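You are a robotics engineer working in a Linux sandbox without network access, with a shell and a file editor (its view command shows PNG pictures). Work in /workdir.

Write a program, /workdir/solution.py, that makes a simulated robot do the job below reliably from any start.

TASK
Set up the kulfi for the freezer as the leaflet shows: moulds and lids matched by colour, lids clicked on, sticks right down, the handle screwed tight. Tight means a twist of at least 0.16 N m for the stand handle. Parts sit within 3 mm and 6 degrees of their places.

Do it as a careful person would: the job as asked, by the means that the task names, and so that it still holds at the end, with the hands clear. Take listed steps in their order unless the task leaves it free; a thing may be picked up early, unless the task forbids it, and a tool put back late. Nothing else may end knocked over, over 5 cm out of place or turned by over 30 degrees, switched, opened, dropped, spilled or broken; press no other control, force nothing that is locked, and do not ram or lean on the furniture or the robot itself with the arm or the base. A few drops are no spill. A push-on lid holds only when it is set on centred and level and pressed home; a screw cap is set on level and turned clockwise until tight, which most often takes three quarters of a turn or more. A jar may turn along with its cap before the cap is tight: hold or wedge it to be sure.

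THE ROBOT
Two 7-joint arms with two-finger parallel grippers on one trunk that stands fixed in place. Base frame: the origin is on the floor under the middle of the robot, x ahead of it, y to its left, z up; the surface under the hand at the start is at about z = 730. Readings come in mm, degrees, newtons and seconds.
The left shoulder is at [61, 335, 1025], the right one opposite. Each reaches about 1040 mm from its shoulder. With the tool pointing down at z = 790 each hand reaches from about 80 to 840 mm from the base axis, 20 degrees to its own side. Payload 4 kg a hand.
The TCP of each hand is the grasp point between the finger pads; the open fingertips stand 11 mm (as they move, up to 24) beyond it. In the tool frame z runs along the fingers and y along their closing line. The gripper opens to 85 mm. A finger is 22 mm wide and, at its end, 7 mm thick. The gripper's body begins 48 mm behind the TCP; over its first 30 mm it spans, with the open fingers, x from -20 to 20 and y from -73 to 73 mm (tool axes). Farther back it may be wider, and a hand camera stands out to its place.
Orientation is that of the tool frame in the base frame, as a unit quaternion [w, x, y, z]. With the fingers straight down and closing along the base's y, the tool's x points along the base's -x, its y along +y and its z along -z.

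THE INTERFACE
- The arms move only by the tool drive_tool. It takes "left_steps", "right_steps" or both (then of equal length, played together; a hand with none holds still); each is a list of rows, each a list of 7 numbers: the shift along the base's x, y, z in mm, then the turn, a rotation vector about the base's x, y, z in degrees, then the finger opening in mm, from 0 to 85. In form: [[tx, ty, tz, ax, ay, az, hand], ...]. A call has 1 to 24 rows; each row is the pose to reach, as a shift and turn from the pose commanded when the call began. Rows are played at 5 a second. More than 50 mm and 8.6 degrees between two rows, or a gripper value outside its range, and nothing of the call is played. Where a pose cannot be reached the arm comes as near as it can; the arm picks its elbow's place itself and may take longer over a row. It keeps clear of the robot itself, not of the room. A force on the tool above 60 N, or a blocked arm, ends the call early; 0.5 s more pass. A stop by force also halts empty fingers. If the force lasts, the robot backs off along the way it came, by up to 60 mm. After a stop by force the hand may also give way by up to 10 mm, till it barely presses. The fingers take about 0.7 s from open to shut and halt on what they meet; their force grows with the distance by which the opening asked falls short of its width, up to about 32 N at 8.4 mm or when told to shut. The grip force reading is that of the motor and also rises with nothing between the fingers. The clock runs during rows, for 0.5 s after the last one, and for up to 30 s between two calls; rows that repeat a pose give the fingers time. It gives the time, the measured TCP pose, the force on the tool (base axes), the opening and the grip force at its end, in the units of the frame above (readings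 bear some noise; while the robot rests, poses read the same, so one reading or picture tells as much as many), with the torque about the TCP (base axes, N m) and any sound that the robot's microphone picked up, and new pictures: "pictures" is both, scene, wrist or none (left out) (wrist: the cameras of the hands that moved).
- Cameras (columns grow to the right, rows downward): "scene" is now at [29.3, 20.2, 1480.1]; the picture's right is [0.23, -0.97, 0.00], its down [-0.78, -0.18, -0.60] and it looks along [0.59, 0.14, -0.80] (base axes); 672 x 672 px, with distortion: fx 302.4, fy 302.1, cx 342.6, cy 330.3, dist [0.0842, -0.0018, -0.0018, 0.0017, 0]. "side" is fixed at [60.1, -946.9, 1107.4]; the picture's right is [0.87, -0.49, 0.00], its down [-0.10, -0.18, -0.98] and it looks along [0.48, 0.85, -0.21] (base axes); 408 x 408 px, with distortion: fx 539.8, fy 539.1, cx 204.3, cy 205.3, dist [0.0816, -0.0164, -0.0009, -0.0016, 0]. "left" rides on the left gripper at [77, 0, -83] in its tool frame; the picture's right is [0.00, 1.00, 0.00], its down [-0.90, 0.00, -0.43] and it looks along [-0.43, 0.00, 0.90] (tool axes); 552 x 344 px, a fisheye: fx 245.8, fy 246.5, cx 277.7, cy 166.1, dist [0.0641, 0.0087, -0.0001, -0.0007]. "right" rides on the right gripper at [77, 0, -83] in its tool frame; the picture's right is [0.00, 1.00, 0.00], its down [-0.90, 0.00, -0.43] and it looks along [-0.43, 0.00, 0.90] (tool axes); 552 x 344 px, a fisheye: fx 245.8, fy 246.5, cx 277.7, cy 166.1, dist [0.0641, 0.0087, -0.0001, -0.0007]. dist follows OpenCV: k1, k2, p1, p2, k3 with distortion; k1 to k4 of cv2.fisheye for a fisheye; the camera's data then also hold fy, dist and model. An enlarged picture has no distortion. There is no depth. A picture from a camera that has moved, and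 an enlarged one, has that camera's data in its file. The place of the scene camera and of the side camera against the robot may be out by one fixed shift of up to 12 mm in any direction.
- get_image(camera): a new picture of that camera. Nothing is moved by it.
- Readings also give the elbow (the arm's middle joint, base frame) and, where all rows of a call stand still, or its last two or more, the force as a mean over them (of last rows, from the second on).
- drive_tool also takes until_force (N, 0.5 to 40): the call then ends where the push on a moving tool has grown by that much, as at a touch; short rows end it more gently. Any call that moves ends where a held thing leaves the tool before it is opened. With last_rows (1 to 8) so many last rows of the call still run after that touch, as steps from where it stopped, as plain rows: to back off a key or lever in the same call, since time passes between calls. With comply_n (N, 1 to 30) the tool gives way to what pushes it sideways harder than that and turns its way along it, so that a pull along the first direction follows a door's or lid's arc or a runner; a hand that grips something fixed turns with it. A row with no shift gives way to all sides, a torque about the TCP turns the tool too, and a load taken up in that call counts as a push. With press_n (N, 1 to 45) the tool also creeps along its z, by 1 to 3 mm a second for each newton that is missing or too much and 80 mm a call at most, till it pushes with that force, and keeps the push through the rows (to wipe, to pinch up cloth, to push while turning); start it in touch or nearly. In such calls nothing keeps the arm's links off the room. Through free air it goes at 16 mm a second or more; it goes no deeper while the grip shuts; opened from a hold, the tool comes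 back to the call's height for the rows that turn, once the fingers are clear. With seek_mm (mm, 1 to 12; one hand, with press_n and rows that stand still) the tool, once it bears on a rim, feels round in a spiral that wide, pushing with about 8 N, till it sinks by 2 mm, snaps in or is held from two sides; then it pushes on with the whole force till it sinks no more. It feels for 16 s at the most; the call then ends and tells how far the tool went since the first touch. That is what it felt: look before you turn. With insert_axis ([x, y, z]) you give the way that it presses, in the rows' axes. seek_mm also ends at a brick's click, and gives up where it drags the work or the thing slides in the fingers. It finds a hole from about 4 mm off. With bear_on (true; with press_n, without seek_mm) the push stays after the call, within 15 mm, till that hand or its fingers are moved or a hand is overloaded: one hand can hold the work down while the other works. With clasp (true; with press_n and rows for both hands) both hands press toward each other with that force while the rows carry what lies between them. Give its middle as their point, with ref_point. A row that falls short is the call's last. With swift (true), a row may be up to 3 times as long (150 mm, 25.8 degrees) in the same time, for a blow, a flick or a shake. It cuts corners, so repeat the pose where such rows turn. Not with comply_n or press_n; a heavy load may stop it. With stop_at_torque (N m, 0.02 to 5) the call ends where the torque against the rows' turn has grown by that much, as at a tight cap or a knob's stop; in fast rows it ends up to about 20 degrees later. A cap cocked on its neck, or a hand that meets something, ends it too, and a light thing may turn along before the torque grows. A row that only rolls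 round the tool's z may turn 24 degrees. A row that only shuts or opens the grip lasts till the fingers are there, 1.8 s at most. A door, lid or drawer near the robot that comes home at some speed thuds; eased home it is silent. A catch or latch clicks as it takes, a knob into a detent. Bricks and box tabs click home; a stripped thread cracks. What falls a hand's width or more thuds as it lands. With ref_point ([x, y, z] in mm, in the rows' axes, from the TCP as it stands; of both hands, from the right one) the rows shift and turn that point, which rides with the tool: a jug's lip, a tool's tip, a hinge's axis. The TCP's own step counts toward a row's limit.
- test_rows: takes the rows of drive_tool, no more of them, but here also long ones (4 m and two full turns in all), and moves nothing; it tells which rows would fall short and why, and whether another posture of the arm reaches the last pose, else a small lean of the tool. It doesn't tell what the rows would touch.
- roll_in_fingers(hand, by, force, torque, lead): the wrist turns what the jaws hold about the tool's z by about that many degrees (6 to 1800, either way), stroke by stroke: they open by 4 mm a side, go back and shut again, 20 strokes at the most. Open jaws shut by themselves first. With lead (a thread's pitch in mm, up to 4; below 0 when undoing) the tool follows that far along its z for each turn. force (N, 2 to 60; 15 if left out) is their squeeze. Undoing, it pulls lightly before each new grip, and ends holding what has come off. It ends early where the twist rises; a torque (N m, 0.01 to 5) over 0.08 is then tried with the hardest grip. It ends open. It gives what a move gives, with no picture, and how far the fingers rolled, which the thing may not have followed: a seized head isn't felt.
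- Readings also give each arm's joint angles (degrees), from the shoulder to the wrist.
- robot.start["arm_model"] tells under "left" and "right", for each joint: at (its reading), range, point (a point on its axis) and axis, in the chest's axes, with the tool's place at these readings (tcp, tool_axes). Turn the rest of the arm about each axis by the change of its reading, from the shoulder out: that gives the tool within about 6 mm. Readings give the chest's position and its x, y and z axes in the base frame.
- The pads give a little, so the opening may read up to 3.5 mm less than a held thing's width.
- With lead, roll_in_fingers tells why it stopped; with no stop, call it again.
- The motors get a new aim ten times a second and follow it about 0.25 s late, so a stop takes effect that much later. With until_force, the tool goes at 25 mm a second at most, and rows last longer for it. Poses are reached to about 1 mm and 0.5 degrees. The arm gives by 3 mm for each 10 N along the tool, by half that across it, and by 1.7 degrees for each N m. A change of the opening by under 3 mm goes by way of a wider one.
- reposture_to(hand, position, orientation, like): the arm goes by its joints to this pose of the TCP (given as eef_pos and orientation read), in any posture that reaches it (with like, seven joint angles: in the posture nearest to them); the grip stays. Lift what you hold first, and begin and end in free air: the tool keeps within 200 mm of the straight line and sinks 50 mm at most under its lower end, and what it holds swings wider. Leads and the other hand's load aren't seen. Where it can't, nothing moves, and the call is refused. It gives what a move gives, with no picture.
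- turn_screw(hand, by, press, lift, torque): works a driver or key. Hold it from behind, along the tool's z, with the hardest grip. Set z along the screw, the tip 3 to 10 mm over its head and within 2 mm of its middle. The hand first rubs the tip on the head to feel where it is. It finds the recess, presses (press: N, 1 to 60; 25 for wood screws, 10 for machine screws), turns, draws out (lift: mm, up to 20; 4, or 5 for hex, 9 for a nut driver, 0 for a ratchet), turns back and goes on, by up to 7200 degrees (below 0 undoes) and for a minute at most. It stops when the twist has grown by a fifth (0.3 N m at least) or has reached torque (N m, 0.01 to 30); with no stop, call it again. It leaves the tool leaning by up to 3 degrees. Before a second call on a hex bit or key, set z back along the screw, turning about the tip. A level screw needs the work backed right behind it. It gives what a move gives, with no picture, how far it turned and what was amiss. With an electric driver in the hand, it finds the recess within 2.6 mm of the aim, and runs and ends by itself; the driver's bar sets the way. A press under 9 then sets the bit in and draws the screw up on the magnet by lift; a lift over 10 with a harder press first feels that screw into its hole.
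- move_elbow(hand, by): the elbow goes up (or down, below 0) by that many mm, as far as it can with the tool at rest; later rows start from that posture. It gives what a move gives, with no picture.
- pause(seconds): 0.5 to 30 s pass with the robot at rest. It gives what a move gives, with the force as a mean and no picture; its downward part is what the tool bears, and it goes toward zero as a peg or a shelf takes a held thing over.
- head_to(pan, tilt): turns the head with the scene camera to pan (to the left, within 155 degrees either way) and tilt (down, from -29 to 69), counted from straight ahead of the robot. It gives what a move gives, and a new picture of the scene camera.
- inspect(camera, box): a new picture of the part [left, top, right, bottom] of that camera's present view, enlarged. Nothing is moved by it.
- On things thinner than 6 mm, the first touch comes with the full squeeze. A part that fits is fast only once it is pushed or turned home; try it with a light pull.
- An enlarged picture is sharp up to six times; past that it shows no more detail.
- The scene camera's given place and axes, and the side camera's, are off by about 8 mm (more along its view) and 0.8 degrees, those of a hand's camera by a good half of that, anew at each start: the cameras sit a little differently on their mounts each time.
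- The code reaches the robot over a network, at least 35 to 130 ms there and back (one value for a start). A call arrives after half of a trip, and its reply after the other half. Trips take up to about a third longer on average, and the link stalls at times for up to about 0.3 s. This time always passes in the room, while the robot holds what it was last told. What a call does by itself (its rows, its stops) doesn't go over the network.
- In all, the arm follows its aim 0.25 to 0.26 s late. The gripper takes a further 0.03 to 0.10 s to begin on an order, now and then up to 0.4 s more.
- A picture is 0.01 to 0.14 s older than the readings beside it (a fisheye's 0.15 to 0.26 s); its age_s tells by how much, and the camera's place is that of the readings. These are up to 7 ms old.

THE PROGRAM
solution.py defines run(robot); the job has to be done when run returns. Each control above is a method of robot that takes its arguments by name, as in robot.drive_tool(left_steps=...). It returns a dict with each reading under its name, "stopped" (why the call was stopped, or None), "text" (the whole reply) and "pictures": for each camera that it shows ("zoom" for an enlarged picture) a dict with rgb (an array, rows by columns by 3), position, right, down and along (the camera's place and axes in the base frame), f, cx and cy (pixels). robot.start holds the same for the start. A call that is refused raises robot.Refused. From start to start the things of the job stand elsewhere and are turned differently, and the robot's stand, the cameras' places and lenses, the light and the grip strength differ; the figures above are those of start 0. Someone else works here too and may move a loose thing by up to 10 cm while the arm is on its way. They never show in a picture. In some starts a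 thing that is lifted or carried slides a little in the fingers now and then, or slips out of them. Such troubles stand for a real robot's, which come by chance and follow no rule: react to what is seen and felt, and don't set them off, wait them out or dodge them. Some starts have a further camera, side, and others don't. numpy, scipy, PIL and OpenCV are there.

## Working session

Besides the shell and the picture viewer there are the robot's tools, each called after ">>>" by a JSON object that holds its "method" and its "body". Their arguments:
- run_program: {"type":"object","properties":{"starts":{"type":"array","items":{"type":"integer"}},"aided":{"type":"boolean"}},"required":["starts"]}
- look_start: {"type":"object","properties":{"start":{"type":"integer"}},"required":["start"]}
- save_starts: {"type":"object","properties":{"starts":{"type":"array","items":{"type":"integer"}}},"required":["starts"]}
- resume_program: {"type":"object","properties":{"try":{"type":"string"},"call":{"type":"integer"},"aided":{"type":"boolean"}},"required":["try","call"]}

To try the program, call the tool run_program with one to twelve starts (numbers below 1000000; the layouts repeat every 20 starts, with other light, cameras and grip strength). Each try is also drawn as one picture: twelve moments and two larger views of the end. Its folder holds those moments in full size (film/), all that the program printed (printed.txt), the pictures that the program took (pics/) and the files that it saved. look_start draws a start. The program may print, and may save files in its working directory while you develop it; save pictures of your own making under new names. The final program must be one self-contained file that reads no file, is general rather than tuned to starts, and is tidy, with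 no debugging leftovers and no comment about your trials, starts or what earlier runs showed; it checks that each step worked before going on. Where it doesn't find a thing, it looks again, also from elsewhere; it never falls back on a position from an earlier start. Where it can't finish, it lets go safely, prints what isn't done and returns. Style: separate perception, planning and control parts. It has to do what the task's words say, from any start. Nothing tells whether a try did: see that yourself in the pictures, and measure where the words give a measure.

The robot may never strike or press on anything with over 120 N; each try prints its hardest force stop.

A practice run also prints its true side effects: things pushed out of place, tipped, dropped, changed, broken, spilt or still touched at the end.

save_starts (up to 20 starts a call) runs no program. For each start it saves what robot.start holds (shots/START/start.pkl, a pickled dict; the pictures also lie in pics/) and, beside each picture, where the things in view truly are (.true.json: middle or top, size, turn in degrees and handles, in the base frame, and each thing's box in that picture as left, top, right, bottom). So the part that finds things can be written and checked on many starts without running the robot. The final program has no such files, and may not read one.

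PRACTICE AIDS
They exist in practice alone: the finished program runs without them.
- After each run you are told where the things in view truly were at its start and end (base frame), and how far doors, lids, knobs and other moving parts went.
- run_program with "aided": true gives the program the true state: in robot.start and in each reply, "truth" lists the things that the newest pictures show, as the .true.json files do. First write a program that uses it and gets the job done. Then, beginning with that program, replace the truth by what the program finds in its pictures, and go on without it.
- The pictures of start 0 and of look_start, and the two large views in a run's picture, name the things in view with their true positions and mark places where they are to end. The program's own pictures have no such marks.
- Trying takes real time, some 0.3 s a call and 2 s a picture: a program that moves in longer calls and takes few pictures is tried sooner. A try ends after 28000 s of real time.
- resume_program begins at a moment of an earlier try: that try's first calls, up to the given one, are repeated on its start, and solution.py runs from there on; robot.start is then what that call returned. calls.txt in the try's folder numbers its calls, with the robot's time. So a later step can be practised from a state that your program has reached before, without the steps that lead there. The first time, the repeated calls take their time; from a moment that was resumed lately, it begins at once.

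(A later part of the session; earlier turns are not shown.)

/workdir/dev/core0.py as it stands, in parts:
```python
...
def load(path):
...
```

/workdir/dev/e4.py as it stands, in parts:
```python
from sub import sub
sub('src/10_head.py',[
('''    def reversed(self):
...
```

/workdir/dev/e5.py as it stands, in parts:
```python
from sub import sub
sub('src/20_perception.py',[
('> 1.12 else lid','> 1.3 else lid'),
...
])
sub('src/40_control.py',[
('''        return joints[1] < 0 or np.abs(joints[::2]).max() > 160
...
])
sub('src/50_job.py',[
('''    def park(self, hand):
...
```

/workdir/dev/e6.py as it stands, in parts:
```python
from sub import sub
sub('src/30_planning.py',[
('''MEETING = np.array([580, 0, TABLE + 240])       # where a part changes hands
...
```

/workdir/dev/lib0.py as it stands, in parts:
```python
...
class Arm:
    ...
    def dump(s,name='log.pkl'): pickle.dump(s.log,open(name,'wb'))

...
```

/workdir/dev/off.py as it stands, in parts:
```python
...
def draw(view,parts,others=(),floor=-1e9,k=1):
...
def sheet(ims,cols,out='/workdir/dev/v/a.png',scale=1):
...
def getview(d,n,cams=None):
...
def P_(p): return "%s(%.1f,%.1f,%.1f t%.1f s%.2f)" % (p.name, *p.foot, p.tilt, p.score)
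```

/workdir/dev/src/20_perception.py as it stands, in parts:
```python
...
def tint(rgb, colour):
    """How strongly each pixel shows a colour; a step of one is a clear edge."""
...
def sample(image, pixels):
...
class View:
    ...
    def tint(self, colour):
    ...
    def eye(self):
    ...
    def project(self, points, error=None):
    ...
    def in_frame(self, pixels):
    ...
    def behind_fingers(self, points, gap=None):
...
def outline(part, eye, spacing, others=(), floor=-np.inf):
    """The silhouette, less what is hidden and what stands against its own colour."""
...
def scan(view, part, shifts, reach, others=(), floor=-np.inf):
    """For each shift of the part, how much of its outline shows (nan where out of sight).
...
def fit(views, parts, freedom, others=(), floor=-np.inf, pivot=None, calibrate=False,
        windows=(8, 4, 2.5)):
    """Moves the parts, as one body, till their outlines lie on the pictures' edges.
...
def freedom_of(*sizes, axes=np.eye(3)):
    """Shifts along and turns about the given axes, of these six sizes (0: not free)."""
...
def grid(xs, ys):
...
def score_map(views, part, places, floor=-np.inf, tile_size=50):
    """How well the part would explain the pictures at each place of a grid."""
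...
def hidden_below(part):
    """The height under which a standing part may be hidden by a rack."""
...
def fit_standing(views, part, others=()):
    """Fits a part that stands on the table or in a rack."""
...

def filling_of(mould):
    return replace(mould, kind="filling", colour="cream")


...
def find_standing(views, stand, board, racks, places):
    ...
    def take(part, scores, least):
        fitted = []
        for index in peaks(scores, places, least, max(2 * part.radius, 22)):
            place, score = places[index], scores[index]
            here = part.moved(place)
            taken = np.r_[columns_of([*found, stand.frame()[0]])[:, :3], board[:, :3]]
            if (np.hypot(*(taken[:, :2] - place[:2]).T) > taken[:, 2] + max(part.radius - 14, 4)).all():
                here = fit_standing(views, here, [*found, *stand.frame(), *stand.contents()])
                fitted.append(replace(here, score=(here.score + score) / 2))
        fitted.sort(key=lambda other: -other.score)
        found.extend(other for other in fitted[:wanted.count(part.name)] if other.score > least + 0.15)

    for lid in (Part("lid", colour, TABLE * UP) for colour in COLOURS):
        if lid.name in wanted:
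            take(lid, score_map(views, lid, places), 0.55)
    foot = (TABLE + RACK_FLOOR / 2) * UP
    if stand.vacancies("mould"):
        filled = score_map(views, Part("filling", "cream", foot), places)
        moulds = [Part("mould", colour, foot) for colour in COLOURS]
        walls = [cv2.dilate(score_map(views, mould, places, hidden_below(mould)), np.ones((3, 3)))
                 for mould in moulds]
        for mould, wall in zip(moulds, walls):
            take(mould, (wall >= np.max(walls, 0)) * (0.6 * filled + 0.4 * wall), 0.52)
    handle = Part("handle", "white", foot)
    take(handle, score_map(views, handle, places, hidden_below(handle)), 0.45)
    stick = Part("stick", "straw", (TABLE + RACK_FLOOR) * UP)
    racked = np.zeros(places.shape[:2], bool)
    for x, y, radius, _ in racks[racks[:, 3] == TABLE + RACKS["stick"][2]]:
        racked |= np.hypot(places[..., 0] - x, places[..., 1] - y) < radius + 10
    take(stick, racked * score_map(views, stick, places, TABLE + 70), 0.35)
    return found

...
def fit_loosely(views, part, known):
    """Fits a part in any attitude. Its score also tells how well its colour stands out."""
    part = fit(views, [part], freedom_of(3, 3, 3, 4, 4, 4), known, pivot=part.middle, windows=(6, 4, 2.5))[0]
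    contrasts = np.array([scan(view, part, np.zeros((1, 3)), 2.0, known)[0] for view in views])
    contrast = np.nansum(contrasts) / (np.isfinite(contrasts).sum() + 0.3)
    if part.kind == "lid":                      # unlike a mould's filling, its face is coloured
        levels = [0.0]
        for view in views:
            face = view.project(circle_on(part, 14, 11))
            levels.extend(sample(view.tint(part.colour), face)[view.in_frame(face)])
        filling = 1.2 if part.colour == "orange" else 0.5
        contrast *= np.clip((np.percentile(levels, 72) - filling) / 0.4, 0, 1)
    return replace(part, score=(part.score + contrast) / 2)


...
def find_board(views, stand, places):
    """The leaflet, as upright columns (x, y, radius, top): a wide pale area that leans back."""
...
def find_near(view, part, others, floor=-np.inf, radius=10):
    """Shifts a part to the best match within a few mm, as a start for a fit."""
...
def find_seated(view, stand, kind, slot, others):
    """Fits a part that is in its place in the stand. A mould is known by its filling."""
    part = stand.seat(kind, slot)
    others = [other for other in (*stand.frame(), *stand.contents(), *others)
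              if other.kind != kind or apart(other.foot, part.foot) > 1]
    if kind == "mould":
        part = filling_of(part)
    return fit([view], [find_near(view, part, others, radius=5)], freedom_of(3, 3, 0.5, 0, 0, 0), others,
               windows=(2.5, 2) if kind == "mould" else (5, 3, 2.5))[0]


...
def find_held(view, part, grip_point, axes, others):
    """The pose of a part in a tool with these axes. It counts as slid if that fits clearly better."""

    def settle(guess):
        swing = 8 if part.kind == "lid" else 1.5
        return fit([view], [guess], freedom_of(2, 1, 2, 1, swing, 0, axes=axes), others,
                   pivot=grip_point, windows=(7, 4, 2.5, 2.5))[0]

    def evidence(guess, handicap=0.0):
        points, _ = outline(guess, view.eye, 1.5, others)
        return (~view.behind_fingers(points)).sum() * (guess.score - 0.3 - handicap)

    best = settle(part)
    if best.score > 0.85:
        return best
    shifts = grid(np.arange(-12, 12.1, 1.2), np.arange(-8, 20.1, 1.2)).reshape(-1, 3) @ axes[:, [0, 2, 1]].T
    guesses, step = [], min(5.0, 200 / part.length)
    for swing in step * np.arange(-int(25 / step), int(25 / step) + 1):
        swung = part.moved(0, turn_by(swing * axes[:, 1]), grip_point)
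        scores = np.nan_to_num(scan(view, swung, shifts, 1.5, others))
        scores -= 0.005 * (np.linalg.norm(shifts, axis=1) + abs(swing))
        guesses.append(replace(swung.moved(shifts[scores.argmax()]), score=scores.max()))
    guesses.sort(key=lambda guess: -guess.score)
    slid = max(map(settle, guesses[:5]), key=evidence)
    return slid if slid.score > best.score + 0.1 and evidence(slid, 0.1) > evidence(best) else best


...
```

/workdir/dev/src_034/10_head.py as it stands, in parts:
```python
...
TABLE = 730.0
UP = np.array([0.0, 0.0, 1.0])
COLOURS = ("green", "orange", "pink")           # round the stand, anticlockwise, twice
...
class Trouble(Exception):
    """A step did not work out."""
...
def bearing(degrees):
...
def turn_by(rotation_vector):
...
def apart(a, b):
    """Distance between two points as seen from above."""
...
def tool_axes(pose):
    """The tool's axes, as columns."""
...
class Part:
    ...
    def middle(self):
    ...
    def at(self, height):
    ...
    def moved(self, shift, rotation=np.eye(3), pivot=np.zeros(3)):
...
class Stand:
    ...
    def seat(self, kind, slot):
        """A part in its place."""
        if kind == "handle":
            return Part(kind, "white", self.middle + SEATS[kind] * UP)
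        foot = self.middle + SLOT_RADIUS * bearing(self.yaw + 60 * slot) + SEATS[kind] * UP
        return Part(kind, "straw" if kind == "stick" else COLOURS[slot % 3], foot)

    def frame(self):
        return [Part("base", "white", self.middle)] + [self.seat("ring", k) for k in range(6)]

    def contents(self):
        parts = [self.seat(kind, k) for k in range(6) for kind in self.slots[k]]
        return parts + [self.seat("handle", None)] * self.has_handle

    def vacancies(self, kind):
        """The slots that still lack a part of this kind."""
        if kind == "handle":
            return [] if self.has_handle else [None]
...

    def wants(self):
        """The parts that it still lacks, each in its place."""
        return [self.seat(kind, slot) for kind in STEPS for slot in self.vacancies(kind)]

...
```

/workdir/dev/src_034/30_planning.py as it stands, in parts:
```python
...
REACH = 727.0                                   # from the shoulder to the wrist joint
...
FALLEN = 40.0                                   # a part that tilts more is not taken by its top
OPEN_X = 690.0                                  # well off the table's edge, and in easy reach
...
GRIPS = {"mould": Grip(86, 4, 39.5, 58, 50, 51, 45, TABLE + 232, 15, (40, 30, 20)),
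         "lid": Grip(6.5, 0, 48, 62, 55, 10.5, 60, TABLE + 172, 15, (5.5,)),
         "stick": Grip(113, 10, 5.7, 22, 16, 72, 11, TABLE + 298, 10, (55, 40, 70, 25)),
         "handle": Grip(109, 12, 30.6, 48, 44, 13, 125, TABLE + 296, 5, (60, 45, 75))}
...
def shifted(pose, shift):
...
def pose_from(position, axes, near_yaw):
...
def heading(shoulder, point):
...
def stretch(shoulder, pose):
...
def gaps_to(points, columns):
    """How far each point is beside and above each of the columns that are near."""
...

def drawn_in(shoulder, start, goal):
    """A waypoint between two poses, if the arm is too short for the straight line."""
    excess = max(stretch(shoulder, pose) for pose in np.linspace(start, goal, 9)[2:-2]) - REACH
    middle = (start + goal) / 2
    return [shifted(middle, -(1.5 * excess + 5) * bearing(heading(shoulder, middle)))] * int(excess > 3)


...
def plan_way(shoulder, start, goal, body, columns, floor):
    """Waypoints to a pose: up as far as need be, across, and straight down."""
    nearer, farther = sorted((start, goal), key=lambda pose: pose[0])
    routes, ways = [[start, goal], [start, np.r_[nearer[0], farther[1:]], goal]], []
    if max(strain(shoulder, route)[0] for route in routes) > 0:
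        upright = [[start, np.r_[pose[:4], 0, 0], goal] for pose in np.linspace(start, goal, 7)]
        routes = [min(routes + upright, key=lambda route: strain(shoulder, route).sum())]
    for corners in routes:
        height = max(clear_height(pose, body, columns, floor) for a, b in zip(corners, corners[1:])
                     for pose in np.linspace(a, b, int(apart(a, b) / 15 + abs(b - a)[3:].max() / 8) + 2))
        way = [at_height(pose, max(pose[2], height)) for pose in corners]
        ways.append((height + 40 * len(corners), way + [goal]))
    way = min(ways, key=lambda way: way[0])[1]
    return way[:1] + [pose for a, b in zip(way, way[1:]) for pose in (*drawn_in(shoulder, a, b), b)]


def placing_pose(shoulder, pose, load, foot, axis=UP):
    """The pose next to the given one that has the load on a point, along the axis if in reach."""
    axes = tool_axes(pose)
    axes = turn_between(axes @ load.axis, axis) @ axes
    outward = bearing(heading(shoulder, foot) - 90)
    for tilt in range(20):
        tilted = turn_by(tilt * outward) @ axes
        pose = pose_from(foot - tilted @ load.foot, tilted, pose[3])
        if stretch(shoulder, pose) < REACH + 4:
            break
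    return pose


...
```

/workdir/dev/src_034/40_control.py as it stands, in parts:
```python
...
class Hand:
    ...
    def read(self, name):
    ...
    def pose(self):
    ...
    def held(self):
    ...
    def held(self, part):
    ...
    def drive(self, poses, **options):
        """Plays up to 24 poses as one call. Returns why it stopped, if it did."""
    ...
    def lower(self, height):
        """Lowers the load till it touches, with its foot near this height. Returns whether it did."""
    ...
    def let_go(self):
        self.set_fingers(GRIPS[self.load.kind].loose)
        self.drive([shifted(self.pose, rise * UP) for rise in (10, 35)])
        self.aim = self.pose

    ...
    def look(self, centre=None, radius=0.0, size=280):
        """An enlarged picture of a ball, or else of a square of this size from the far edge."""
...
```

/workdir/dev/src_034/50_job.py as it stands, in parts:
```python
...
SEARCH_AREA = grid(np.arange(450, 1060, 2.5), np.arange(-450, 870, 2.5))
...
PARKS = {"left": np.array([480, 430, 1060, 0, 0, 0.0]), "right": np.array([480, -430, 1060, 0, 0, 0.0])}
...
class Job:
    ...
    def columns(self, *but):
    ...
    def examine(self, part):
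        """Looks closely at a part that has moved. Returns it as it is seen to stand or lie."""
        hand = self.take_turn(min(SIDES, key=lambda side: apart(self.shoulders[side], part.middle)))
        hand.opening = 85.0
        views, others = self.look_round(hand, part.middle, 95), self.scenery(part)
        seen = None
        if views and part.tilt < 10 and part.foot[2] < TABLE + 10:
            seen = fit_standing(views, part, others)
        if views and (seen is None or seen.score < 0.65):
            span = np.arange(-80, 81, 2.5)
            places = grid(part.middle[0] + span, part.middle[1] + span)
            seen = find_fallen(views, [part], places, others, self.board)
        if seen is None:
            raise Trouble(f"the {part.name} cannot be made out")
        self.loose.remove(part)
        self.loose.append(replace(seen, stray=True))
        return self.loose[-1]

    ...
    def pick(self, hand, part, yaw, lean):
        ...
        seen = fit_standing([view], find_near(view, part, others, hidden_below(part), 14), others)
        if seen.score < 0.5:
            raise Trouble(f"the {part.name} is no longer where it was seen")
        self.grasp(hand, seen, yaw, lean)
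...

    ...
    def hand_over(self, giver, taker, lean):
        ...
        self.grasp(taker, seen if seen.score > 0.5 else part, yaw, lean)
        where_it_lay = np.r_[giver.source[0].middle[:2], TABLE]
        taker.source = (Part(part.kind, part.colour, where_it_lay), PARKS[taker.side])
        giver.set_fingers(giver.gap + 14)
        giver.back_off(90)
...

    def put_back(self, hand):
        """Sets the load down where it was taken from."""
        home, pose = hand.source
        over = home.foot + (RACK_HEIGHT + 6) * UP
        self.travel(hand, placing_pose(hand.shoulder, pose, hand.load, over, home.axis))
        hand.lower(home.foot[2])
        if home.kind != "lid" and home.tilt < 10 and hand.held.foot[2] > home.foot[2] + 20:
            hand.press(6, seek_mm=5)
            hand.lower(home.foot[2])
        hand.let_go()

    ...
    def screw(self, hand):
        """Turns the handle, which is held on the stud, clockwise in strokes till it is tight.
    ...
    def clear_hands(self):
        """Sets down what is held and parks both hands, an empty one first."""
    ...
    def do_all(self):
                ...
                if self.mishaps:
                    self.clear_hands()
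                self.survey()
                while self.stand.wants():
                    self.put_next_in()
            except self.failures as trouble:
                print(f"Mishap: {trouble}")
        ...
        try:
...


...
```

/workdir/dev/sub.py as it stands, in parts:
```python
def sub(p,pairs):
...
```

```bash
cd /workdir/dev; cat > t29.py <<'E'
from off import *
import re,os
from multiprocessing import Pool
def one(a):
    r,n,line=a
    try: v=getview(r,n)
    except Exception: return
    if v.load is None or v.load.kind=='stick': return
    m=v.load; g=m.at(GRIPS[m.kind].height); ax=tool_axes(v.pose); oth=v.stand.frame()+v.stand.contents()+v.loose
    b=fit([v],[m],freedom_of(2,1,2,1,8 if m.kind=='lid' else 1.5,0,axes=ax),oth,pivot=g,windows=(7,4,2.5,2.5))[0]
    if b.score>0.85: return
    h=find_held(v,m,g,ax,oth)
    return '%s %d %s lean %.0f first %.2f -> %.2f grip shift %s swing %.1f'%(r,n,m.kind,v.pose[4],b.score,h.score,np.round((h.at(GRIPS[m.kind].height)-g)@ax,1),(np.degrees(np.cross(m.axis,h.axis))@ax)[1])
jobs=[]
for d in sorted(glob.glob('/workdir/runs/0[23]*')):
    if not os.path.exists(d+'/log.txt') or os.path.basename(d)<'023': continue
    for l in open(d+'/log.txt'):
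        m=re.search(r'HELD (\d+) ',l)
        if m: jobs.append((os.path.basename(d),int(m[1]),l))
print(len(jobs))
with Pool(os.cpu_count()) as p:
    for x in p.map(one,jobs):
        if x: print(x)
E
nproc; time ./py t29.py
```

```text
2
471
023_start23 31 lid lean 26 first 0.79 -> 0.98 grip shift [ 1.9  0.  -1.9] swing 13.2
023_start23 61 handle lean 20 first 0.74 -> 0.74 grip shift [ 0.7 -0.5  0. ] swing -0.5
023_start24 59 handle lean 15 first 0.58 -> 0.58 grip shift [-0.8  0.1 -0.1] swing 0.0
023_start24 60 handle lean 34 first 0.56 -> 0.56 grip shift [ 0.3 -0.2 -0.1] swing -0.1
023_start24 61 handle lean 34 first 0.53 -> 0.53 grip shift [-0.2 -0.   0.4] swing -0.3
023_start24 62 handle lean 34 first 0.45 -> 0.56 grip shift [ 5.6 -0.4 -2.4] swing 19.6
023_start24 63 handle lean 35 first 0.47 -> 0.47 grip shift [-0.3 -0.1  0.4] swing -0.2
023_start24 64 handle lean 15 first 0.58 -> 0.58 grip shift [-0.1 -0.1 -0.9] swing 0.3
023_start26 35 lid lean 29 first 0.83 -> 1.00 grip shift [ 1.7 -0.4 -2.9] swing 17.7
024_start27 58 handle lean 10 first 0.79 -> 0.79 grip shift [-0.1 -0.8 -0.2] swing 0.0
025_start29 15 mould lean 15 first 0.56 -> 0.96 grip shift [-7.  -0.3 19.5] swing 0.2
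025_start29 56 handle lean 5 first 0.58 -> 0.58 grip shift [ 0.2 -0.4  1.1] swing -0.1
025_start30 24 mould lean 35 first 0.80 -> 0.91 grip shift [-0.3 -0.1 -0.6] swing 5.1
025_start30 73 handle lean 15 first 0.77 -> 0.77 grip shift [-0.4 -0.1  0.6] swing -0.2
026_start2 35 lid lean 15 first 0.83 -> 0.83 grip shift [-2.5 -1.6 -0.8] swing 10.3
026_start2 36 lid lean 5 first 0.71 -> 0.93 grip shift [ 2.1  0.7 -1.6] swing -18.1
026_start2 37 lid lean 22 first 0.83 -> 0.98 grip shift [-0.5 -0.2  1.5] swing -13.5
026_start2 49 lid lean 15 first 0.72 -> 1.00 grip shift [-0.9 -1.   0.7] swing -10.0
026_start2 72 lid lean 15 first 0.70 -> 0.99 grip shift [-0.6 -0.3  0.8] swing -0.8
026_start2 73 lid lean 15 first 0.81 -> 0.81 grip shift [-2.1  0.4  2.5] swing -6.8
026_start2 74 lid lean 22 first 0.85 -> 0.85 grip shift [-1.8 -0.3  1.6] swing -2.4
026_start2 75 lid lean 24 first 0.84 -> 0.84 grip shift [-0.4  0.3  0.4] swing -1.2
028_start31 24 mould lean 20 first 0.75 -> 0.75 grip shift [ 0.4 -0.1  0.7] swing -0.2
028_start31 72 handle lean 5 first 0.72 -> 0.72 grip shift [-0.2 -0.7  0.9] swing 0.7
028_start32 62 handle lean 10 first 0.74 -> 0.74 grip shift [-0.5 -0.6  0. ] swing 0.4
029_start9 74 handle lean 5 first 0.65 -> 0.65 grip shift [-0.6  0.2  1.7] swing 0.6
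030_start33 14 mould lean 15 first 0.82 -> 0.82 grip shift [ 1.4 -0.  -0.5] swing 0.5
030_start33 95 handle lean 10 first 0.71 -> 0.71 grip shift [-0.6  0.4  0.5] swing -0.0
030_start34 18 mould lean 15 first 0.71 -> 0.71 grip shift [ 1.2 -0.1 -1.1] swing 1.7
030_start34 70 handle lean 16 first 0.65 -> 0.65 grip shift [-0.5  0.2 -0.3] swing 0.6
030_start35 62 handle lean 14 first 0.72 -> 0.72 grip shift [ 0.6 -0.3  0.1] swing -0.1
030_start37 72 handle lean 10 first 0.71 -> 0.71 grip shift [-0.1 -0.1 -0.4] swing 0.2
030_start38 72 handle lean 10 first 0.71 -> 0.71 grip shift [0.5 0.9 0.5] swing -0.5
030_start38 73 handle lean 11 first 0.67 -> 0.67 grip shift [-0.9  0.2  2.9] swing -0.2
030_start39 78 handle lean 6 first 0.60 -> 0.60 grip shift [-0.3 -0.3  0.6] swing 0.3
032_start4 23 mould lean 30 first 0.78 -> 0.78 grip shift [ 0.6 -0.6  0.1] swing 0.3
032_start4 120 handle lean 16 first 0.77 -> 0.77 grip shift [0.2 0.1 0.7] swing 0.6
032_start6 121 handle lean 30 first 0.65 -> 0.65 grip shift [ 0.8 -0.3  0.3] swing 0.1
033_start18 23 mould lean 30 first 0.82 -> 0.82 grip shift [ 0.9 -0.6  0.4] swing 0.3
033_start18 47 mould lean 30 first 0.76 -> 0.76 grip shift [ 1.5 -0.2 -0.2] swing 0.3
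035_start41 105 handle lean 5 first 0.70 -> 0.70 grip shift [-1.3 -0.   1.7] swing 0.3
035_start45 16 mould lean 15 first 0.69 -> 0.85 grip shift [ 0.7 -0.1 -1.2] swing -0.7
real	0m34.082s
user	1m1.466s
sys	0m1.691s
```

```bash
cd /workdir/dev; cat > /tmp/p.py <<'E'
from sub import sub
sub('src/20_perception.py',[
('''    if best.score > 0.85:
        return best
''','''    if best.score > (0.85 if part.kind == "lid" else 0.74):
        return best
'''),
('''    return slid if slid.score > best.score + 0.1 and evidence(slid, 0.1) > evidence(best) else best
''','''    return slid if slid.score > max(best.score, 0.5) + 0.1 and evidence(slid, 0.1) > evidence(best) else best
'''),
('''find_near(view, part, others, radius=5)]''','''find_near(view, part, others, radius=7)]'''),
])
sub('src/30_planning.py',[
('''def drawn_in(shoulder, start, goal):''','''def leant_out(shoulder, pose, pivot, most):
    """The pose, tipped outward about a point as far as the arm's reach needs it."""
    hinge = bearing(heading(shoulder, pivot) - 90)
    for tilt in range(most):
        rotation = turn_by(tilt * hinge)
        tipped = pose_from(pivot + rotation @ (pose[:3] - pivot), rotation @ tool_axes(pose), pose[3])
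        if stretch(shoulder, tipped) < REACH + 4:
            break
    return tipped


def drawn_in(shoulder, start, goal):'''),
('''        ways.append((height + 40 * len(corners), way + [goal]))
''','''        way = [leant_out(shoulder, pose, pose[:3], 40) for pose in way]
        ways.append((height + 40 * len(corners), way + [goal]))
'''),
('''    outward = bearing(heading(shoulder, foot) - 90)
    for tilt in range(20):
        tilted = turn_by(tilt * outward) @ axes
        pose = pose_from(foot - tilted @ load.foot, tilted, pose[3])
        if stretch(shoulder, pose) < REACH + 4:
            break
    return pose
''','''    return leant_out(shoulder, pose_from(foot - axes @ load.foot, axes, pose[3]), foot, 20)


def plan_set_down(shoulder, stand, part, columns):
    """The part in the most open place near the stand. A stick leans, to fall toward the robot."""
    places = grid(OPEN_X + np.arange(-20, 61, 20), stand.middle[1] + np.arange(-280, 281, 20))

    def room(place):
        strip = place - np.outer((-30, 30, 90), bearing(heading(shoulder, place)))
        return gaps_to(strip, columns)[0].min(initial=60) - 0.3 * max(0.0, apart(shoulder, place) - 650)

    place = max(places.reshape(-1, 3), key=room)
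    if part.kind == "stick" and part.tilt < FALLEN:
        part = replace(part, axes=turn_by(40 * bearing(heading(shoulder, place) - 90)))
    return part.moved(place - part.foot * [1, 1, 0] + (TABLE - part.lowest) * UP)
'''),
])
sub('src/40_control.py',[
('''        self.drive([shifted(self.pose, rise * UP) for rise in (10, 35)])
''','''        self.drive([shifted(self.pose, rise * UP) for rise in (10, 35, 35, 35)])
'''),
])
sub('src/50_job.py',[
('''        if views and part.tilt < 10 and part.foot[2] < TABLE + 10:
''','''        if views and part.tilt < 10 and part.foot[2] < TABLE + 10 and apart(part.foot, self.stand.middle) > 90:
'''),
('''        where_it_lay = np.r_[giver.source[0].middle[:2], TABLE]
        taker.source = (Part(part.kind, part.colour, where_it_lay), PARKS[taker.side])
''','''        upright = replace(part, axes=np.eye(3))
        taker.source = (plan_set_down(taker.shoulder, self.stand, upright, self.columns()), PARKS[taker.side])
'''),
('''        """Sets the load down where it was taken from."""
        home, pose = hand.source
''','''        """Sets the load down where it was taken from or, at a further try, in the open."""
        home, pose = hand.source
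        hand.source = (plan_set_down(hand.shoulder, self.stand, home, self.columns()), pose)
'''),
('''            hand.lower(home.foot[2])
        hand.let_go()
''','''            hand.lower(home.foot[2])
        if hand.held.foot[2] > home.foot[2] + 20:
            raise Trouble(f"the {home.name} does not go back")
        hand.let_go()
'''),
('''        if kind == "handle":
            self.screw(hand)
            self.stand.has_handle = True
        else:
            self.stand.slots[slot].append(kind)
        self.mishaps, self.blocked = 0, []
        hand.let_go()
''','''        if kind == "handle":
            self.screw(hand)
        hand.let_go()
        if kind == "mould" and not self.stands_upright(hand, slot):
            self.blocked.append(pose)
            raise Trouble(f"the {seat.name} stands askew")
        self.stand.fill(kind, slot)
        self.mishaps, self.blocked = 0, []

    def stands_upright(self, hand, slot):
        """Whether a mould's foot is in its cup. On the cup's rim, it leans against the ring."""
        seat = self.stand.seat("mould", slot)
        mark = find_seated(hand.look(seat.at(seat.length), 55), self.stand, "mould", slot, self.loose)
        return mark.score > 0.5 and apart(mark.foot, seat.foot) < 4.3
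'''),
('''        try:
            self.clear_hands()
        except self.failures as trouble:
            print(f"Mishap: {trouble}")
        missing''','''        for _ in range(3):
            try:
                self.clear_hands()
            except self.failures as trouble:
                print(f"Mishap: {trouble}")
        missing'''),
])
sub('src/10_head.py',[
('''    def wants(self):''','''    def fill(self, kind, slot):
        if kind == "handle":
            self.has_handle = True
        else:
            self.slots[slot].append(kind)

    def wants(self):'''),
])
E
./py /tmp/p.py; awk 'length>110{print FILENAME": "FNR}' src/*.py; grep -n "survey\|Mishap\|!!\|FALLEN\|examine" ../runs/035_start41/log.txt | cut -c1-330 | head -50
```

```text
src/50_job.py: 157
1:   0.0 >> survey
35:  67.3 << survey stand [690.69 253.11 730.  ] -87.4 board 283 wall 838 green lid(706.7,-90.5,731.0 t0.0 s0.95) green lid(951.0,-61.3,730.9 t0.0 s0.95) orange lid(765.5,14.0,731.2 t0.0 s0.94) orange lid(672.1,17.2,731.4 t0.0 s0.93) pink lid(741.8,101.9,731.6 t0.0 s0.92) pink lid(639.9,108.8,731.4 t0.0 s0.91) green mould(754.1,
52: 112.3 !! sight Trouble the green mould slipped out of the left hand
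53: 112.3 !! put_in Trouble the green mould slipped out of the left hand
59: 117.3 >> survey
74: 137.7    FALLEN [15, 16, 14, 19, 18, 17] ('orange mould(636.4,309.7,720.9 t19.3 s0.67)', array([635.2, 295.2, 762.4]), array([-0.03, -0.33,  0.94])) 84 s
75: 137.7 << survey stand [690.49 253.21 730.  ] -87.4 board 283 wall 841 green lid(706.7,-90.4,730.8 t0.0 s0.94) green lid(951.3,-61.1,730.9 t0.0 s0.94) orange lid(765.6,14.1,731.0 t0.0 s0.94) orange lid(672.1,17.3,731.3 t0.0 s0.94) pink lid(741.8,102.1,731.7 t0.0 s0.92) pink lid(640.0,109.0,731.5 t0.0 s0.91) green mould(749.7,
76: 137.7 >> examine green mould(749.7,458.1,728.3 t0.0 s0.88)
84: 184.1 << examine green mould(749.8,458.4,728.1 t0.0 s0.86) mid [749.78 458.36 772.13] axis [0. 0. 1.]
115: 211.6 >> examine orange mould(636.4,309.7,720.9 t19.3 s0.67)
122: 224.5    FALLEN [25, 26, 27] ('orange mould(637.7,309.8,719.5 t20.0 s0.63)', array([635.6, 294.9, 760.8]), array([-0.05, -0.34,  0.94])) 5 s
123: 224.5 << examine orange mould(637.7,309.8,719.5 t20.0 s0.63) mid [635.64 294.91 760.79] axis [-0.05 -0.34  0.94]
128: 234.5 !! pick Trouble the orange mould is no longer where it was seen
133: 239.6 >> survey
148: 260.3    FALLEN [30, 31, 29, 34, 33, 32] ('orange mould(636.1,309.5,722.0 t19.4 s0.63)', array([635.2, 294.9, 763.5]), array([-0.02, -0.33,  0.94])) 88 s
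149: 260.3 << survey stand [690.47 253.19 730.  ] -87.4 board 232 wall 838 green lid(951.0,-61.0,731.0 t0.0 s0.95) green lid(706.7,-90.4,730.9 t0.0 s0.94) orange lid(672.1,17.3,731.3 t0.0 s0.94) orange lid(765.6,14.1,731.1 t0.0 s0.94) pink lid(639.9,109.0,731.5 t0.0 s0.93) pink lid(741.7,102.0,731.7 t0.0 s0.92) green mould(560.5
150: 260.3 >> examine orange mould(636.1,309.5,722.0 t19.4 s0.63)
158: 306.2    FALLEN [35, 36, 37] ('orange mould(638.4,311.1,720.9 t21.1 s0.64)', array([636.3, 295.4, 761.9]), array([-0.05, -0.36,  0.93])) 8 s
159: 306.2 << examine orange mould(638.4,311.1,720.9 t21.1 s0.64) mid [636.29 295.37 761.94] axis [-0.05 -0.36  0.93]
165: 323.6 !! pick Trouble the orange mould is no longer where it was seen
170: 328.8 >> survey
185: 349.8 << survey stand [690.41 253.26 730.  ] -87.4 board 272 wall 846 green lid(951.3,-61.2,730.8 t0.0 s0.95) green lid(706.8,-90.4,730.7 t0.0 s0.91) orange lid(765.7,14.0,731.1 t0.0 s0.96) orange lid(672.2,17.4,731.1 t0.0 s0.94) pink lid(741.8,102.2,731.3 t0.0 s0.91) pink lid(639.8,109.1,731.2 t0.0 s0.88) green mould(560.7
186: 349.8 >> examine orange mould(650.6,389.9,734.3 t0.0 s0.85)
194: 393.5 << examine orange mould(650.9,390.3,733.3 t0.0 s0.81) mid [650.88 390.28 777.28] axis [0. 0. 1.]
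270: 456.9 !! sight Trouble the pink mould slipped out of the left hand
271: 456.9 !! put_in Trouble the pink mould slipped out of the left hand
277: 461.9 >> survey
292: 482.4    FALLEN [54, 55, 53, 58, 57, 56] ('pink mould(718.1,573.0,775.1 t109.6 s0.77)', array([717.6, 614.5, 760.4]), array([-0.01,  0.94, -0.34])) 12 s
293: 482.4 << survey stand [690.44 253.26 730.  ] -87.4 board 233 wall 836 green lid(950.9,-61.1,730.9 t0.0 s0.95) green lid(706.6,-90.3,730.7 t0.0 s0.95) orange lid(765.5,14.2,730.9 t0.0 s0.94) orange lid(672.0,17.3,731.2 t0.0 s0.94) pink lid(741.6,102.0,731.5 t0.0 s0.92) pink lid(639.8,109.0,731.4 t0.0 s0.91) orange mould(517.
294: 482.4 >> examine pink mould(718.1,573.0,775.1 t109.6 s0.77)
302: 529.3    FALLEN [59, 60, 61] ('pink mould(724.0,573.7,743.5 t84.8 s0.78)', array([719.5, 617.3, 747.6]), array([-0.1 ,  0.99,  0.09])) 2 s
303: 529.3 << examine pink mould(724.0,573.7,743.5 t84.8 s0.78) mid [719.48 617.25 747.56] axis [-0.1   0.99  0.09]
```

```bash
cd /workdir/dev; cat > /tmp/a.py <<'E'
from off import *
r='035_start41'
for first in (1,14,29,39):
    ns=[1,2,3,7,8,9] if first==1 else range(first,first+6)
    vs=[getview(r,n) for n in ns]
    err=getview(r,20).k['job']['errors']
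    for v in vs: v.camera.error=err[v.k['side']]
    places=grid(np.arange(600,700,2.5),np.arange(340,440,2.5)); foot=(TABLE+2.5)*UP
    filled=score_map(vs,Part('filling','cream',foot),places)
    ws=[cv2.dilate(score_map(vs,Part('mould',c,foot),places,TABLE+32),np.ones((3,3))) for c in COLOURS]
    i=np.unravel_index(filled.argmax(),filled.shape)
    print(first,places[i],filled[i],[w[i] for w in ws])
    m=Part('mould','orange',foot+places[i])
    print([ (np.round(scan(v,filling_of(m),np.zeros((1,3)),2.5)[0],2),np.round(scan(v,m,np.zeros((1,3)),2.5,floor=TABLE+32)[0],2)) for v in vs], P_(fit_standing(vs,m)))
    st=getview(r,20).stand
    places=SEARCH_AREA[:,SEARCH_AREA[0,:,1]<838]
    b=find_board(vs,st,places); print('board near',np.hypot(*(b[:,:2]-[650,390]).T).min(), b[:,:2].min(0), b[:,:2].max(0))
    if first==14: sheet([draw(v,[m]) for v in vs],3,scale=.9)
E
./py /tmp/a.py; sed -n 75p ../runs/035_start41/log.txt | cut -c300-
```

```text
1 [650. 390.   0.] 0.9375 [np.float64(0.2339563611894846), np.float64(0.29976587975397706), np.float64(-0.07216790225356817)]
[(np.float32(1.0), np.float32(0.48)), (np.float32(1.0), np.float32(-0.03)), (np.float32(1.0), np.float32(0.34)), (np.float64(nan), np.float64(nan)), (np.float64(nan), np.float64(nan)), (np.float64(nan), np.float64(nan))] orange mould(650.9,390.0,734.7 t0.0 s0.98)
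board near 175.0 [810. 105.] [1020.  525.]
14 [650. 390.   0.] 0.9375 [np.float64(0.25133732706308365), np.float64(0.2739658602513373), np.float64(-0.07659053197130561)]
[(np.float32(1.0), np.float32(0.64)), (np.float32(1.0), np.float32(-0.06)), (np.float32(1.0), np.float32(0.26)), (np.float64(nan), np.float64(nan)), (np.float64(nan), np.float64(nan)), (np.float64(nan), np.float64(nan))] orange mould(650.7,390.0,735.3 t0.0 s0.97)
board near 175.0 [825. 105.] [1020.  525.]
29 [650. 390.   0.] 0.9375 [np.float64(0.25143603328615427), np.float64(0.28053126530721784), np.float64(-0.07750410994049162)]
[(np.float32(1.0), np.float32(0.59)), (np.float32(1.0), np.float32(-0.03)), (np.float32(1.0), np.float32(0.27)), (np.float64(nan), np.float64(nan)), (np.float64(nan), np.float64(nan)), (np.float64(nan), np.float64(nan))] orange mould(650.7,390.0,735.1 t0.0 s0.97)
board near 175.0 [825. 180.] [1050.  525.]
39 [650. 390.   0.] 0.9051917865872383 [np.float64(0.1857846649363637), np.float64(0.4747400991618633), np.float64(-0.05249323265161365)]
[(np.float32(0.9), np.float32(0.83)), (np.float32(1.0), np.float32(0.32)), (np.float32(1.0), np.float32(0.31)), (np.float64(nan), np.float64(nan)), (np.float64(nan), np.float64(nan)), (np.float64(nan), np.float64(nan))] orange mould(650.6,389.9,734.3 t0.0 s0.99)
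board near 175.0 [825. 105.] [975. 510.]
.0 s0.91) green mould(749.7,458.1,728.3 t0.0 s0.88) green mould(560.6,468.2,731.8 t0.0 s0.88) orange mould(518.1,408.2,730.3 t0.0 s0.88) pink mould(724.5,576.7,727.7 t0.0 s0.92) pink mould(522.0,568.0,729.7 t0.0 s0.85) handle(550.4,143.5,735.8 t0.3 s0.87) stick(549.7,-77.2,735.3 t2.3 s0.89) stick(549.4,-40.8,735.3 t2.4 s0.88) stick(549.6,100.9,735.5 t2.3 s0.84) stick(549.8,63.5,735.2 t1.8 s0.82) stick(549.7,-5.0,734.7 t1.9 s0.70) stick(549.8,29.0,735.4 t1.9 s0.67) orange mould(636.4,309.7,720.9 t19.3 s0.67)
```

View /workdir/dev/v/a.png

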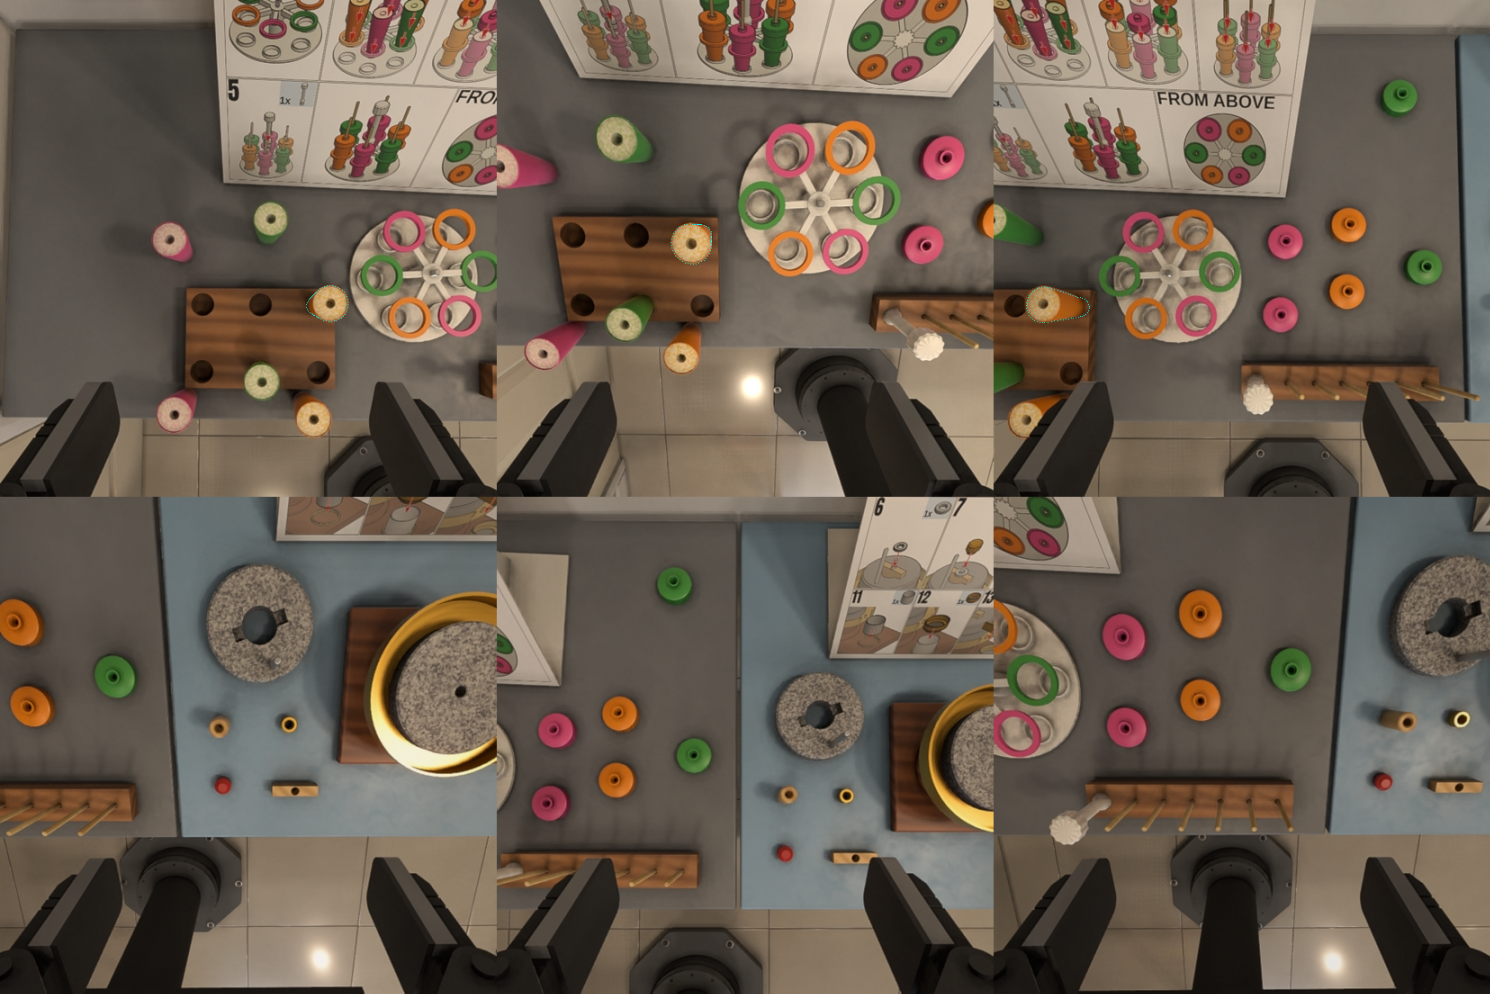

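```bash
cd /workdir/dev; cat > /tmp/p.py <<'E'
from sub import sub
sub('src/20_perception.py',[
('''def filling_of(mould):''','''def has_its_colour(views, part):
    """Whether a mould or lid shows the colour that it is taken for, just inside its outline."""
    levels = []
    for view in views:
        points, normals = outline(part, view.eye, 3.0, floor=hidden_below(part))
        pixels = view.project(points - normals)
        seen = view.in_frame(pixels) & ~view.behind_fingers(points)
        levels.append([sample(view.tint(colour), pixels)[seen] for colour in COLOURS])
    levels = np.concatenate([np.zeros((3, 1)), *levels], 1)
    return part.colour not in COLOURS or COLOURS[np.percentile(levels, 75, 1).argmax()] == part.colour


def filling_of(mould):'''),
('''                fitted.append(replace(here, score=(here.score + score) / 2))
''','''                fitted.append(replace(here, score=has_its_colour(views, here) * (here.score + score) / 2))
'''),
('''        moulds = [Part("mould", colour, foot) for colour in COLOURS]
        walls = [cv2.dilate(score_map(views, mould, places, hidden_below(mould)), np.ones((3, 3)))
                 for mould in moulds]
        for mould, wall in zip(moulds, walls):
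            take(mould, (wall >= np.max(walls, 0)) * (0.6 * filled + 0.4 * wall), 0.52)
''','''        for mould in (Part("mould", colour, foot) for colour in COLOURS):
            wall = cv2.dilate(score_map(views, mould, places, hidden_below(mould)), np.ones((3, 3)))
            take(mould, 0.6 * filled + 0.4 * wall, 0.52)
'''),
('''    return replace(part, score=(part.score + contrast) / 2)
''','''    return replace(part, score=(part.score + contrast) / 2 - 0.02 * max(0.0, TABLE - 4 - part.lowest))
'''),
])
sub('src/50_job.py',[
('''        if seen.score < 0.5:
            raise Trouble(f"the {part.name} is no''','''        if seen.score < 0.5 or not has_its_colour([view], seen):
            raise Trouble(f"the {part.name} is no'''),
('''        if views and part.tilt < 10 and part.foot[2] < TABLE + 10 and apart(part.foot, self.stand.middle) > 90:
''','''        on_table = part.foot[2] < TABLE + 10 and apart(part.foot, self.stand.middle) > 90
        if views and on_table and part.tilt < 10:
'''),
])
E
./py /tmp/p.py; cat t20.py; cat > t30.py <<'E'
from off import *
import re,os
def levels(views,part):
    L=[]
    for view in views:
        points, normals = outline(part, view.eye, 3.0, floor=hidden_below(part))
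        pixels = view.project(points - normals)
        seen = view.in_frame(pixels) & ~view.behind_fingers(points)
        L.append([sample(view.tint(colour), pixels)[seen] for colour in COLOURS])
    l=np.percentile(np.concatenate([np.zeros((3,1)),*L],1),75,1); k=COLOURS.index(part.colour)
    return l[k]-np.delete(l,k).max(), l
res=[]
for d in sorted(glob.glob('/workdir/runs/0[23]*')):
    r=os.path.basename(d)
    if not os.path.exists(d+'/log.txt') or r<'023': continue
    L=open(d+'/log.txt').read().split('\n')
    for i,l in enumerate(L):
        m=re.search(r'fit \[(\d+)\] (\w+) (mould|lid)\((\S+),(\S+),(\S+) t(\S+) s(\S+)\)',l)
        if m and '>> grasp' in L[i+1] and float(m[7])<1:
            v=getview(r,int(m[1])); p=Part(m[3],m[2],np.array([float(m[k]) for k in (4,5,6)]))
            res.append((*levels([v],p),'pick',r,m[1],p.name))
    try:
        j=getview(r,13); vs=[getview(r,n) for n in (1,2,3,7,8,9)]
    except Exception: continue
    for v in vs: v.camera.error=j.k['job']['errors'][v.k['side']]
    for p in j.loose:
        if p.colour in COLOURS: res.append((*levels(vs,p),'survey',r,0,p.name))
res.sort(key=lambda x:x[0]); print(len(res))
for x in res[:14]: print('%.2f'%x[0],*x[1:])
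E
./py t30.py
```

```text
# every survey of the given runs: stand search from a wrong guess, and the standing parts
src=''.join(open(f).read() for f in sorted(__import__('glob').glob('/workdir/dev/src/*.py')))
exec(open('off.py').read())
exec(src.replace("    if best[0] < 0.4:\n","    BEST.append(best[0])\n    if best[0] < 0.4:\n")); BEST=[]
import re
for run in sys.argv[1:]:
    L=open(rundir(run)+'/log.txt').read()
    for m in re.finditer(r'>> survey(.*?)(<< survey|!! survey)',L,re.S):
        ns=[int(x) for x in re.findall(r'LOOK (\d+)',m.group(1))]
        if len(ns)<6: continue
        try: e=getview(run,ns[-1]+1).k['job']['errors']
        except Exception: e=getview(run,ns[-1]).k['job']['errors']
        cams={}
        for k in e: cams[k]=Cam0(); cams[k].error=e[k]
        vs=[getview(run,n,cams) for n in ns]; st=vs[-1].stand; m0,y0=st.middle.copy(),st.yaw
        try: find_stand(vs,st,SEARCH_AREA)
        except Trouble: pass
        d=(apart(m0,st.middle),st.yaw-y0); ok=fit_stand(vs,st,windows=(5,3,2.5))
        out=''
        if '-s' in __import__('os').environ.get('OPT',''):
            P=find_standing(vs,st,find_board(vs,st,SEARCH_AREA),find_racks(vs,st,SEARCH_AREA),SEARCH_AREA)
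            out=' '.join('%d,%d:%.2f'%(*p.foot[:2],p.score) for p in P if p.kind=='stick')+' | %d of %d'%(len(P),len(st.wants()))
        print(run,ns[0],[len(s) for s in st.slots],'%.2f'%BEST[-1],'off %.0f %.0f'%d,ok,out,flush=True)
635
-0.33 [ 0.71  1.04 -0.37] survey 026_start2 0 green mould
-0.23 [ 0.77  1.   -0.54] survey 029_start9 0 green mould
-0.23 [ 0.71  0.94 -0.51] survey 026_start9 0 green mould
-0.22 [ 0.72  0.94 -0.52] survey 029_start9 0 green mould
-0.21 [ 0.77  0.98 -0.52] survey 026_start9 0 green mould
-0.15 [ 0.65  0.81 -0.46] survey 026_start2 0 green mould
-0.08 [ 0.82  0.9  -0.58] survey 031_start3 0 green mould
-0.08 [ 0.68  0.76 -0.45] survey 031_start4 0 green mould
-0.05 [ 0.79  0.84 -0.46] survey 025_start29 0 green mould
-0.04 [ 0.83  0.87 -0.57] survey 032_start3 0 green mould
-0.03 [ 0.74  0.77 -0.43] survey 032_start4 0 green mould
-0.01 [ 0.86  0.88 -0.62] survey 032_start3 0 green mould
0.01 [ 0.76  0.75 -0.49] survey 029_start11 0 green mould
0.01 [ 0.7   0.68 -0.5 ] survey 023_start26 0 green mould
```

```bash
cd /workdir/dev; python3 - <<'E'
s=open('t30.py').read()
a=s.index('def levels'); b=s.index('res=[]')
s=s[:a]+'''def levels(views,part):
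    out={}
    for inset in (0.5,0.8,1.2):
        L=[]
        for view in views:
            points, normals = outline(part, view.eye, 3.0, floor=hidden_below(part))
            pixels = view.project(points - inset*normals)
            seen = view.in_frame(pixels) & ~view.behind_fingers(points)
            L.append([sample(view.tint(colour), pixels)[seen] for colour in COLOURS])
        for pc in (60,75,90):
            out[inset,pc]=np.percentile(np.concatenate([np.zeros((3,1)),*L],1),pc,1)
    return COLOURS.index(part.colour), out
'''+s[b:]
s=s[:s.index('res.sort')]+'''
pickle.dump(res,open('/tmp/lv.pkl','wb'))
for key in res[0][1]:
    print(key)
    for k in range(3):
        a=np.array([x[1][key] for x in res if x[0]==k])
        print('  ',COLOURS[k],'min',a.min(0),'max',a.max(0),'min margins',(a[:,k:k+1]-a).min(0))
'''
open('t30.py','w').write(s)
E
./py t30.py
```

```text
(0.5, 60)
   green min [ 0.48  0.02 -2.15] max [ 2.3   1.07 -0.44] min margins [ 0.   -0.34  0.92]
   orange min [-0.43  1.25 -0.01] max [0.1  2.92 0.47] min margins [1.37 0.   1.06]
   pink min [-1.86 -1.19  0.68] max [-0.61  0.3   1.88] min margins [1.29 0.45 0.  ]
(0.5, 75)
   green min [ 0.58  0.04 -2.03] max [ 2.36  1.14 -0.41] min margins [ 0.   -0.51  0.99]
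   orange min [-0.41  1.36  0.04] max [0.26 3.   0.51] min margins [1.45 0.   1.08]
   pink min [-1.81 -1.09  0.78] max [-0.52  0.37  1.93] min margins [1.37 0.68 0.  ]
(0.5, 90)
   green min [ 0.72  0.06 -1.95] max [ 2.52  1.41 -0.32] min margins [ 0.   -0.56  1.05]
   orange min [-0.37  1.49  0.11] max [0.31 3.16 0.6 ] min margins [1.59 0.   1.16]
   pink min [-1.73 -1.03  1.12] max [-0.44  0.46  1.96] min margins [1.67 0.74 0.  ]
(0.8, 60)
   green min [ 0.53  0.04 -2.25] max [ 2.34  0.98 -0.43] min margins [ 0.   -0.29  0.96]
   orange min [-0.42  1.3  -0.04] max [0.17 3.01 0.47] min margins [1.4  0.   1.13]
   pink min [-1.91 -1.28  0.67] max [-0.59  0.32  1.95] min margins [1.28 0.48 0.  ]
(0.8, 75)
   green min [ 0.65  0.06 -2.15] max [ 2.44  1.06 -0.38] min margins [ 0.   -0.41  1.03]
   orange min [-0.4   1.43  0.03] max [0.24 3.07 0.53] min margins [1.51 0.   1.18]
   pink min [-1.89 -1.15  0.73] max [-0.53  0.38  1.98] min margins [1.31 0.63 0.  ]
(0.8, 90)
   green min [ 0.82  0.08 -2.06] max [ 2.6   1.37 -0.31] min margins [ 0.   -0.46  1.13]
   orange min [-0.36  1.6   0.11] max [0.3  3.22 0.6 ] min margins [1.66 0.   1.24]
   pink min [-1.79 -1.07  1.23] max [-0.45  0.46  2.01] min margins [1.75 0.83 0.  ]
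(1.2, 60)
   green min [ 0.54  0.05 -2.21] max [ 2.34  0.88 -0.4 ] min margins [ 0.   -0.27  1.  ]
   orange min [-0.43  1.33 -0.07] max [0.21 2.98 0.47] min margins [1.37 0.   1.18]
   pink min [-1.87 -1.3   0.62] max [-0.55  0.37  1.93] min margins [1.2  0.44 0.  ]
(1.2, 75)
   green min [ 0.64  0.07 -2.14] max [ 2.42  1.01 -0.36] min margins [ 0.   -0.24  1.08]
   orange min [-0.39  1.46  0.  ] max [0.23 3.04 0.51] min margins [1.45 0.   1.26]
   pink min [-1.83 -1.2   0.69] max [-0.5   0.44  1.96] min margins [1.22 0.52 0.  ]
(1.2, 90)
   green min [ 0.97  0.09 -2.  ] max [ 2.59  1.33 -0.29] min margins [ 0.   -0.3   1.26]
   orange min [-0.38  1.69  0.1 ] max [0.28 3.24 0.59] min margins [1.7  0.   1.33]
   pink min [-1.79 -1.14  1.32] max [-0.31  0.49  2.  ] min margins [1.81 0.97 0.  ]
```

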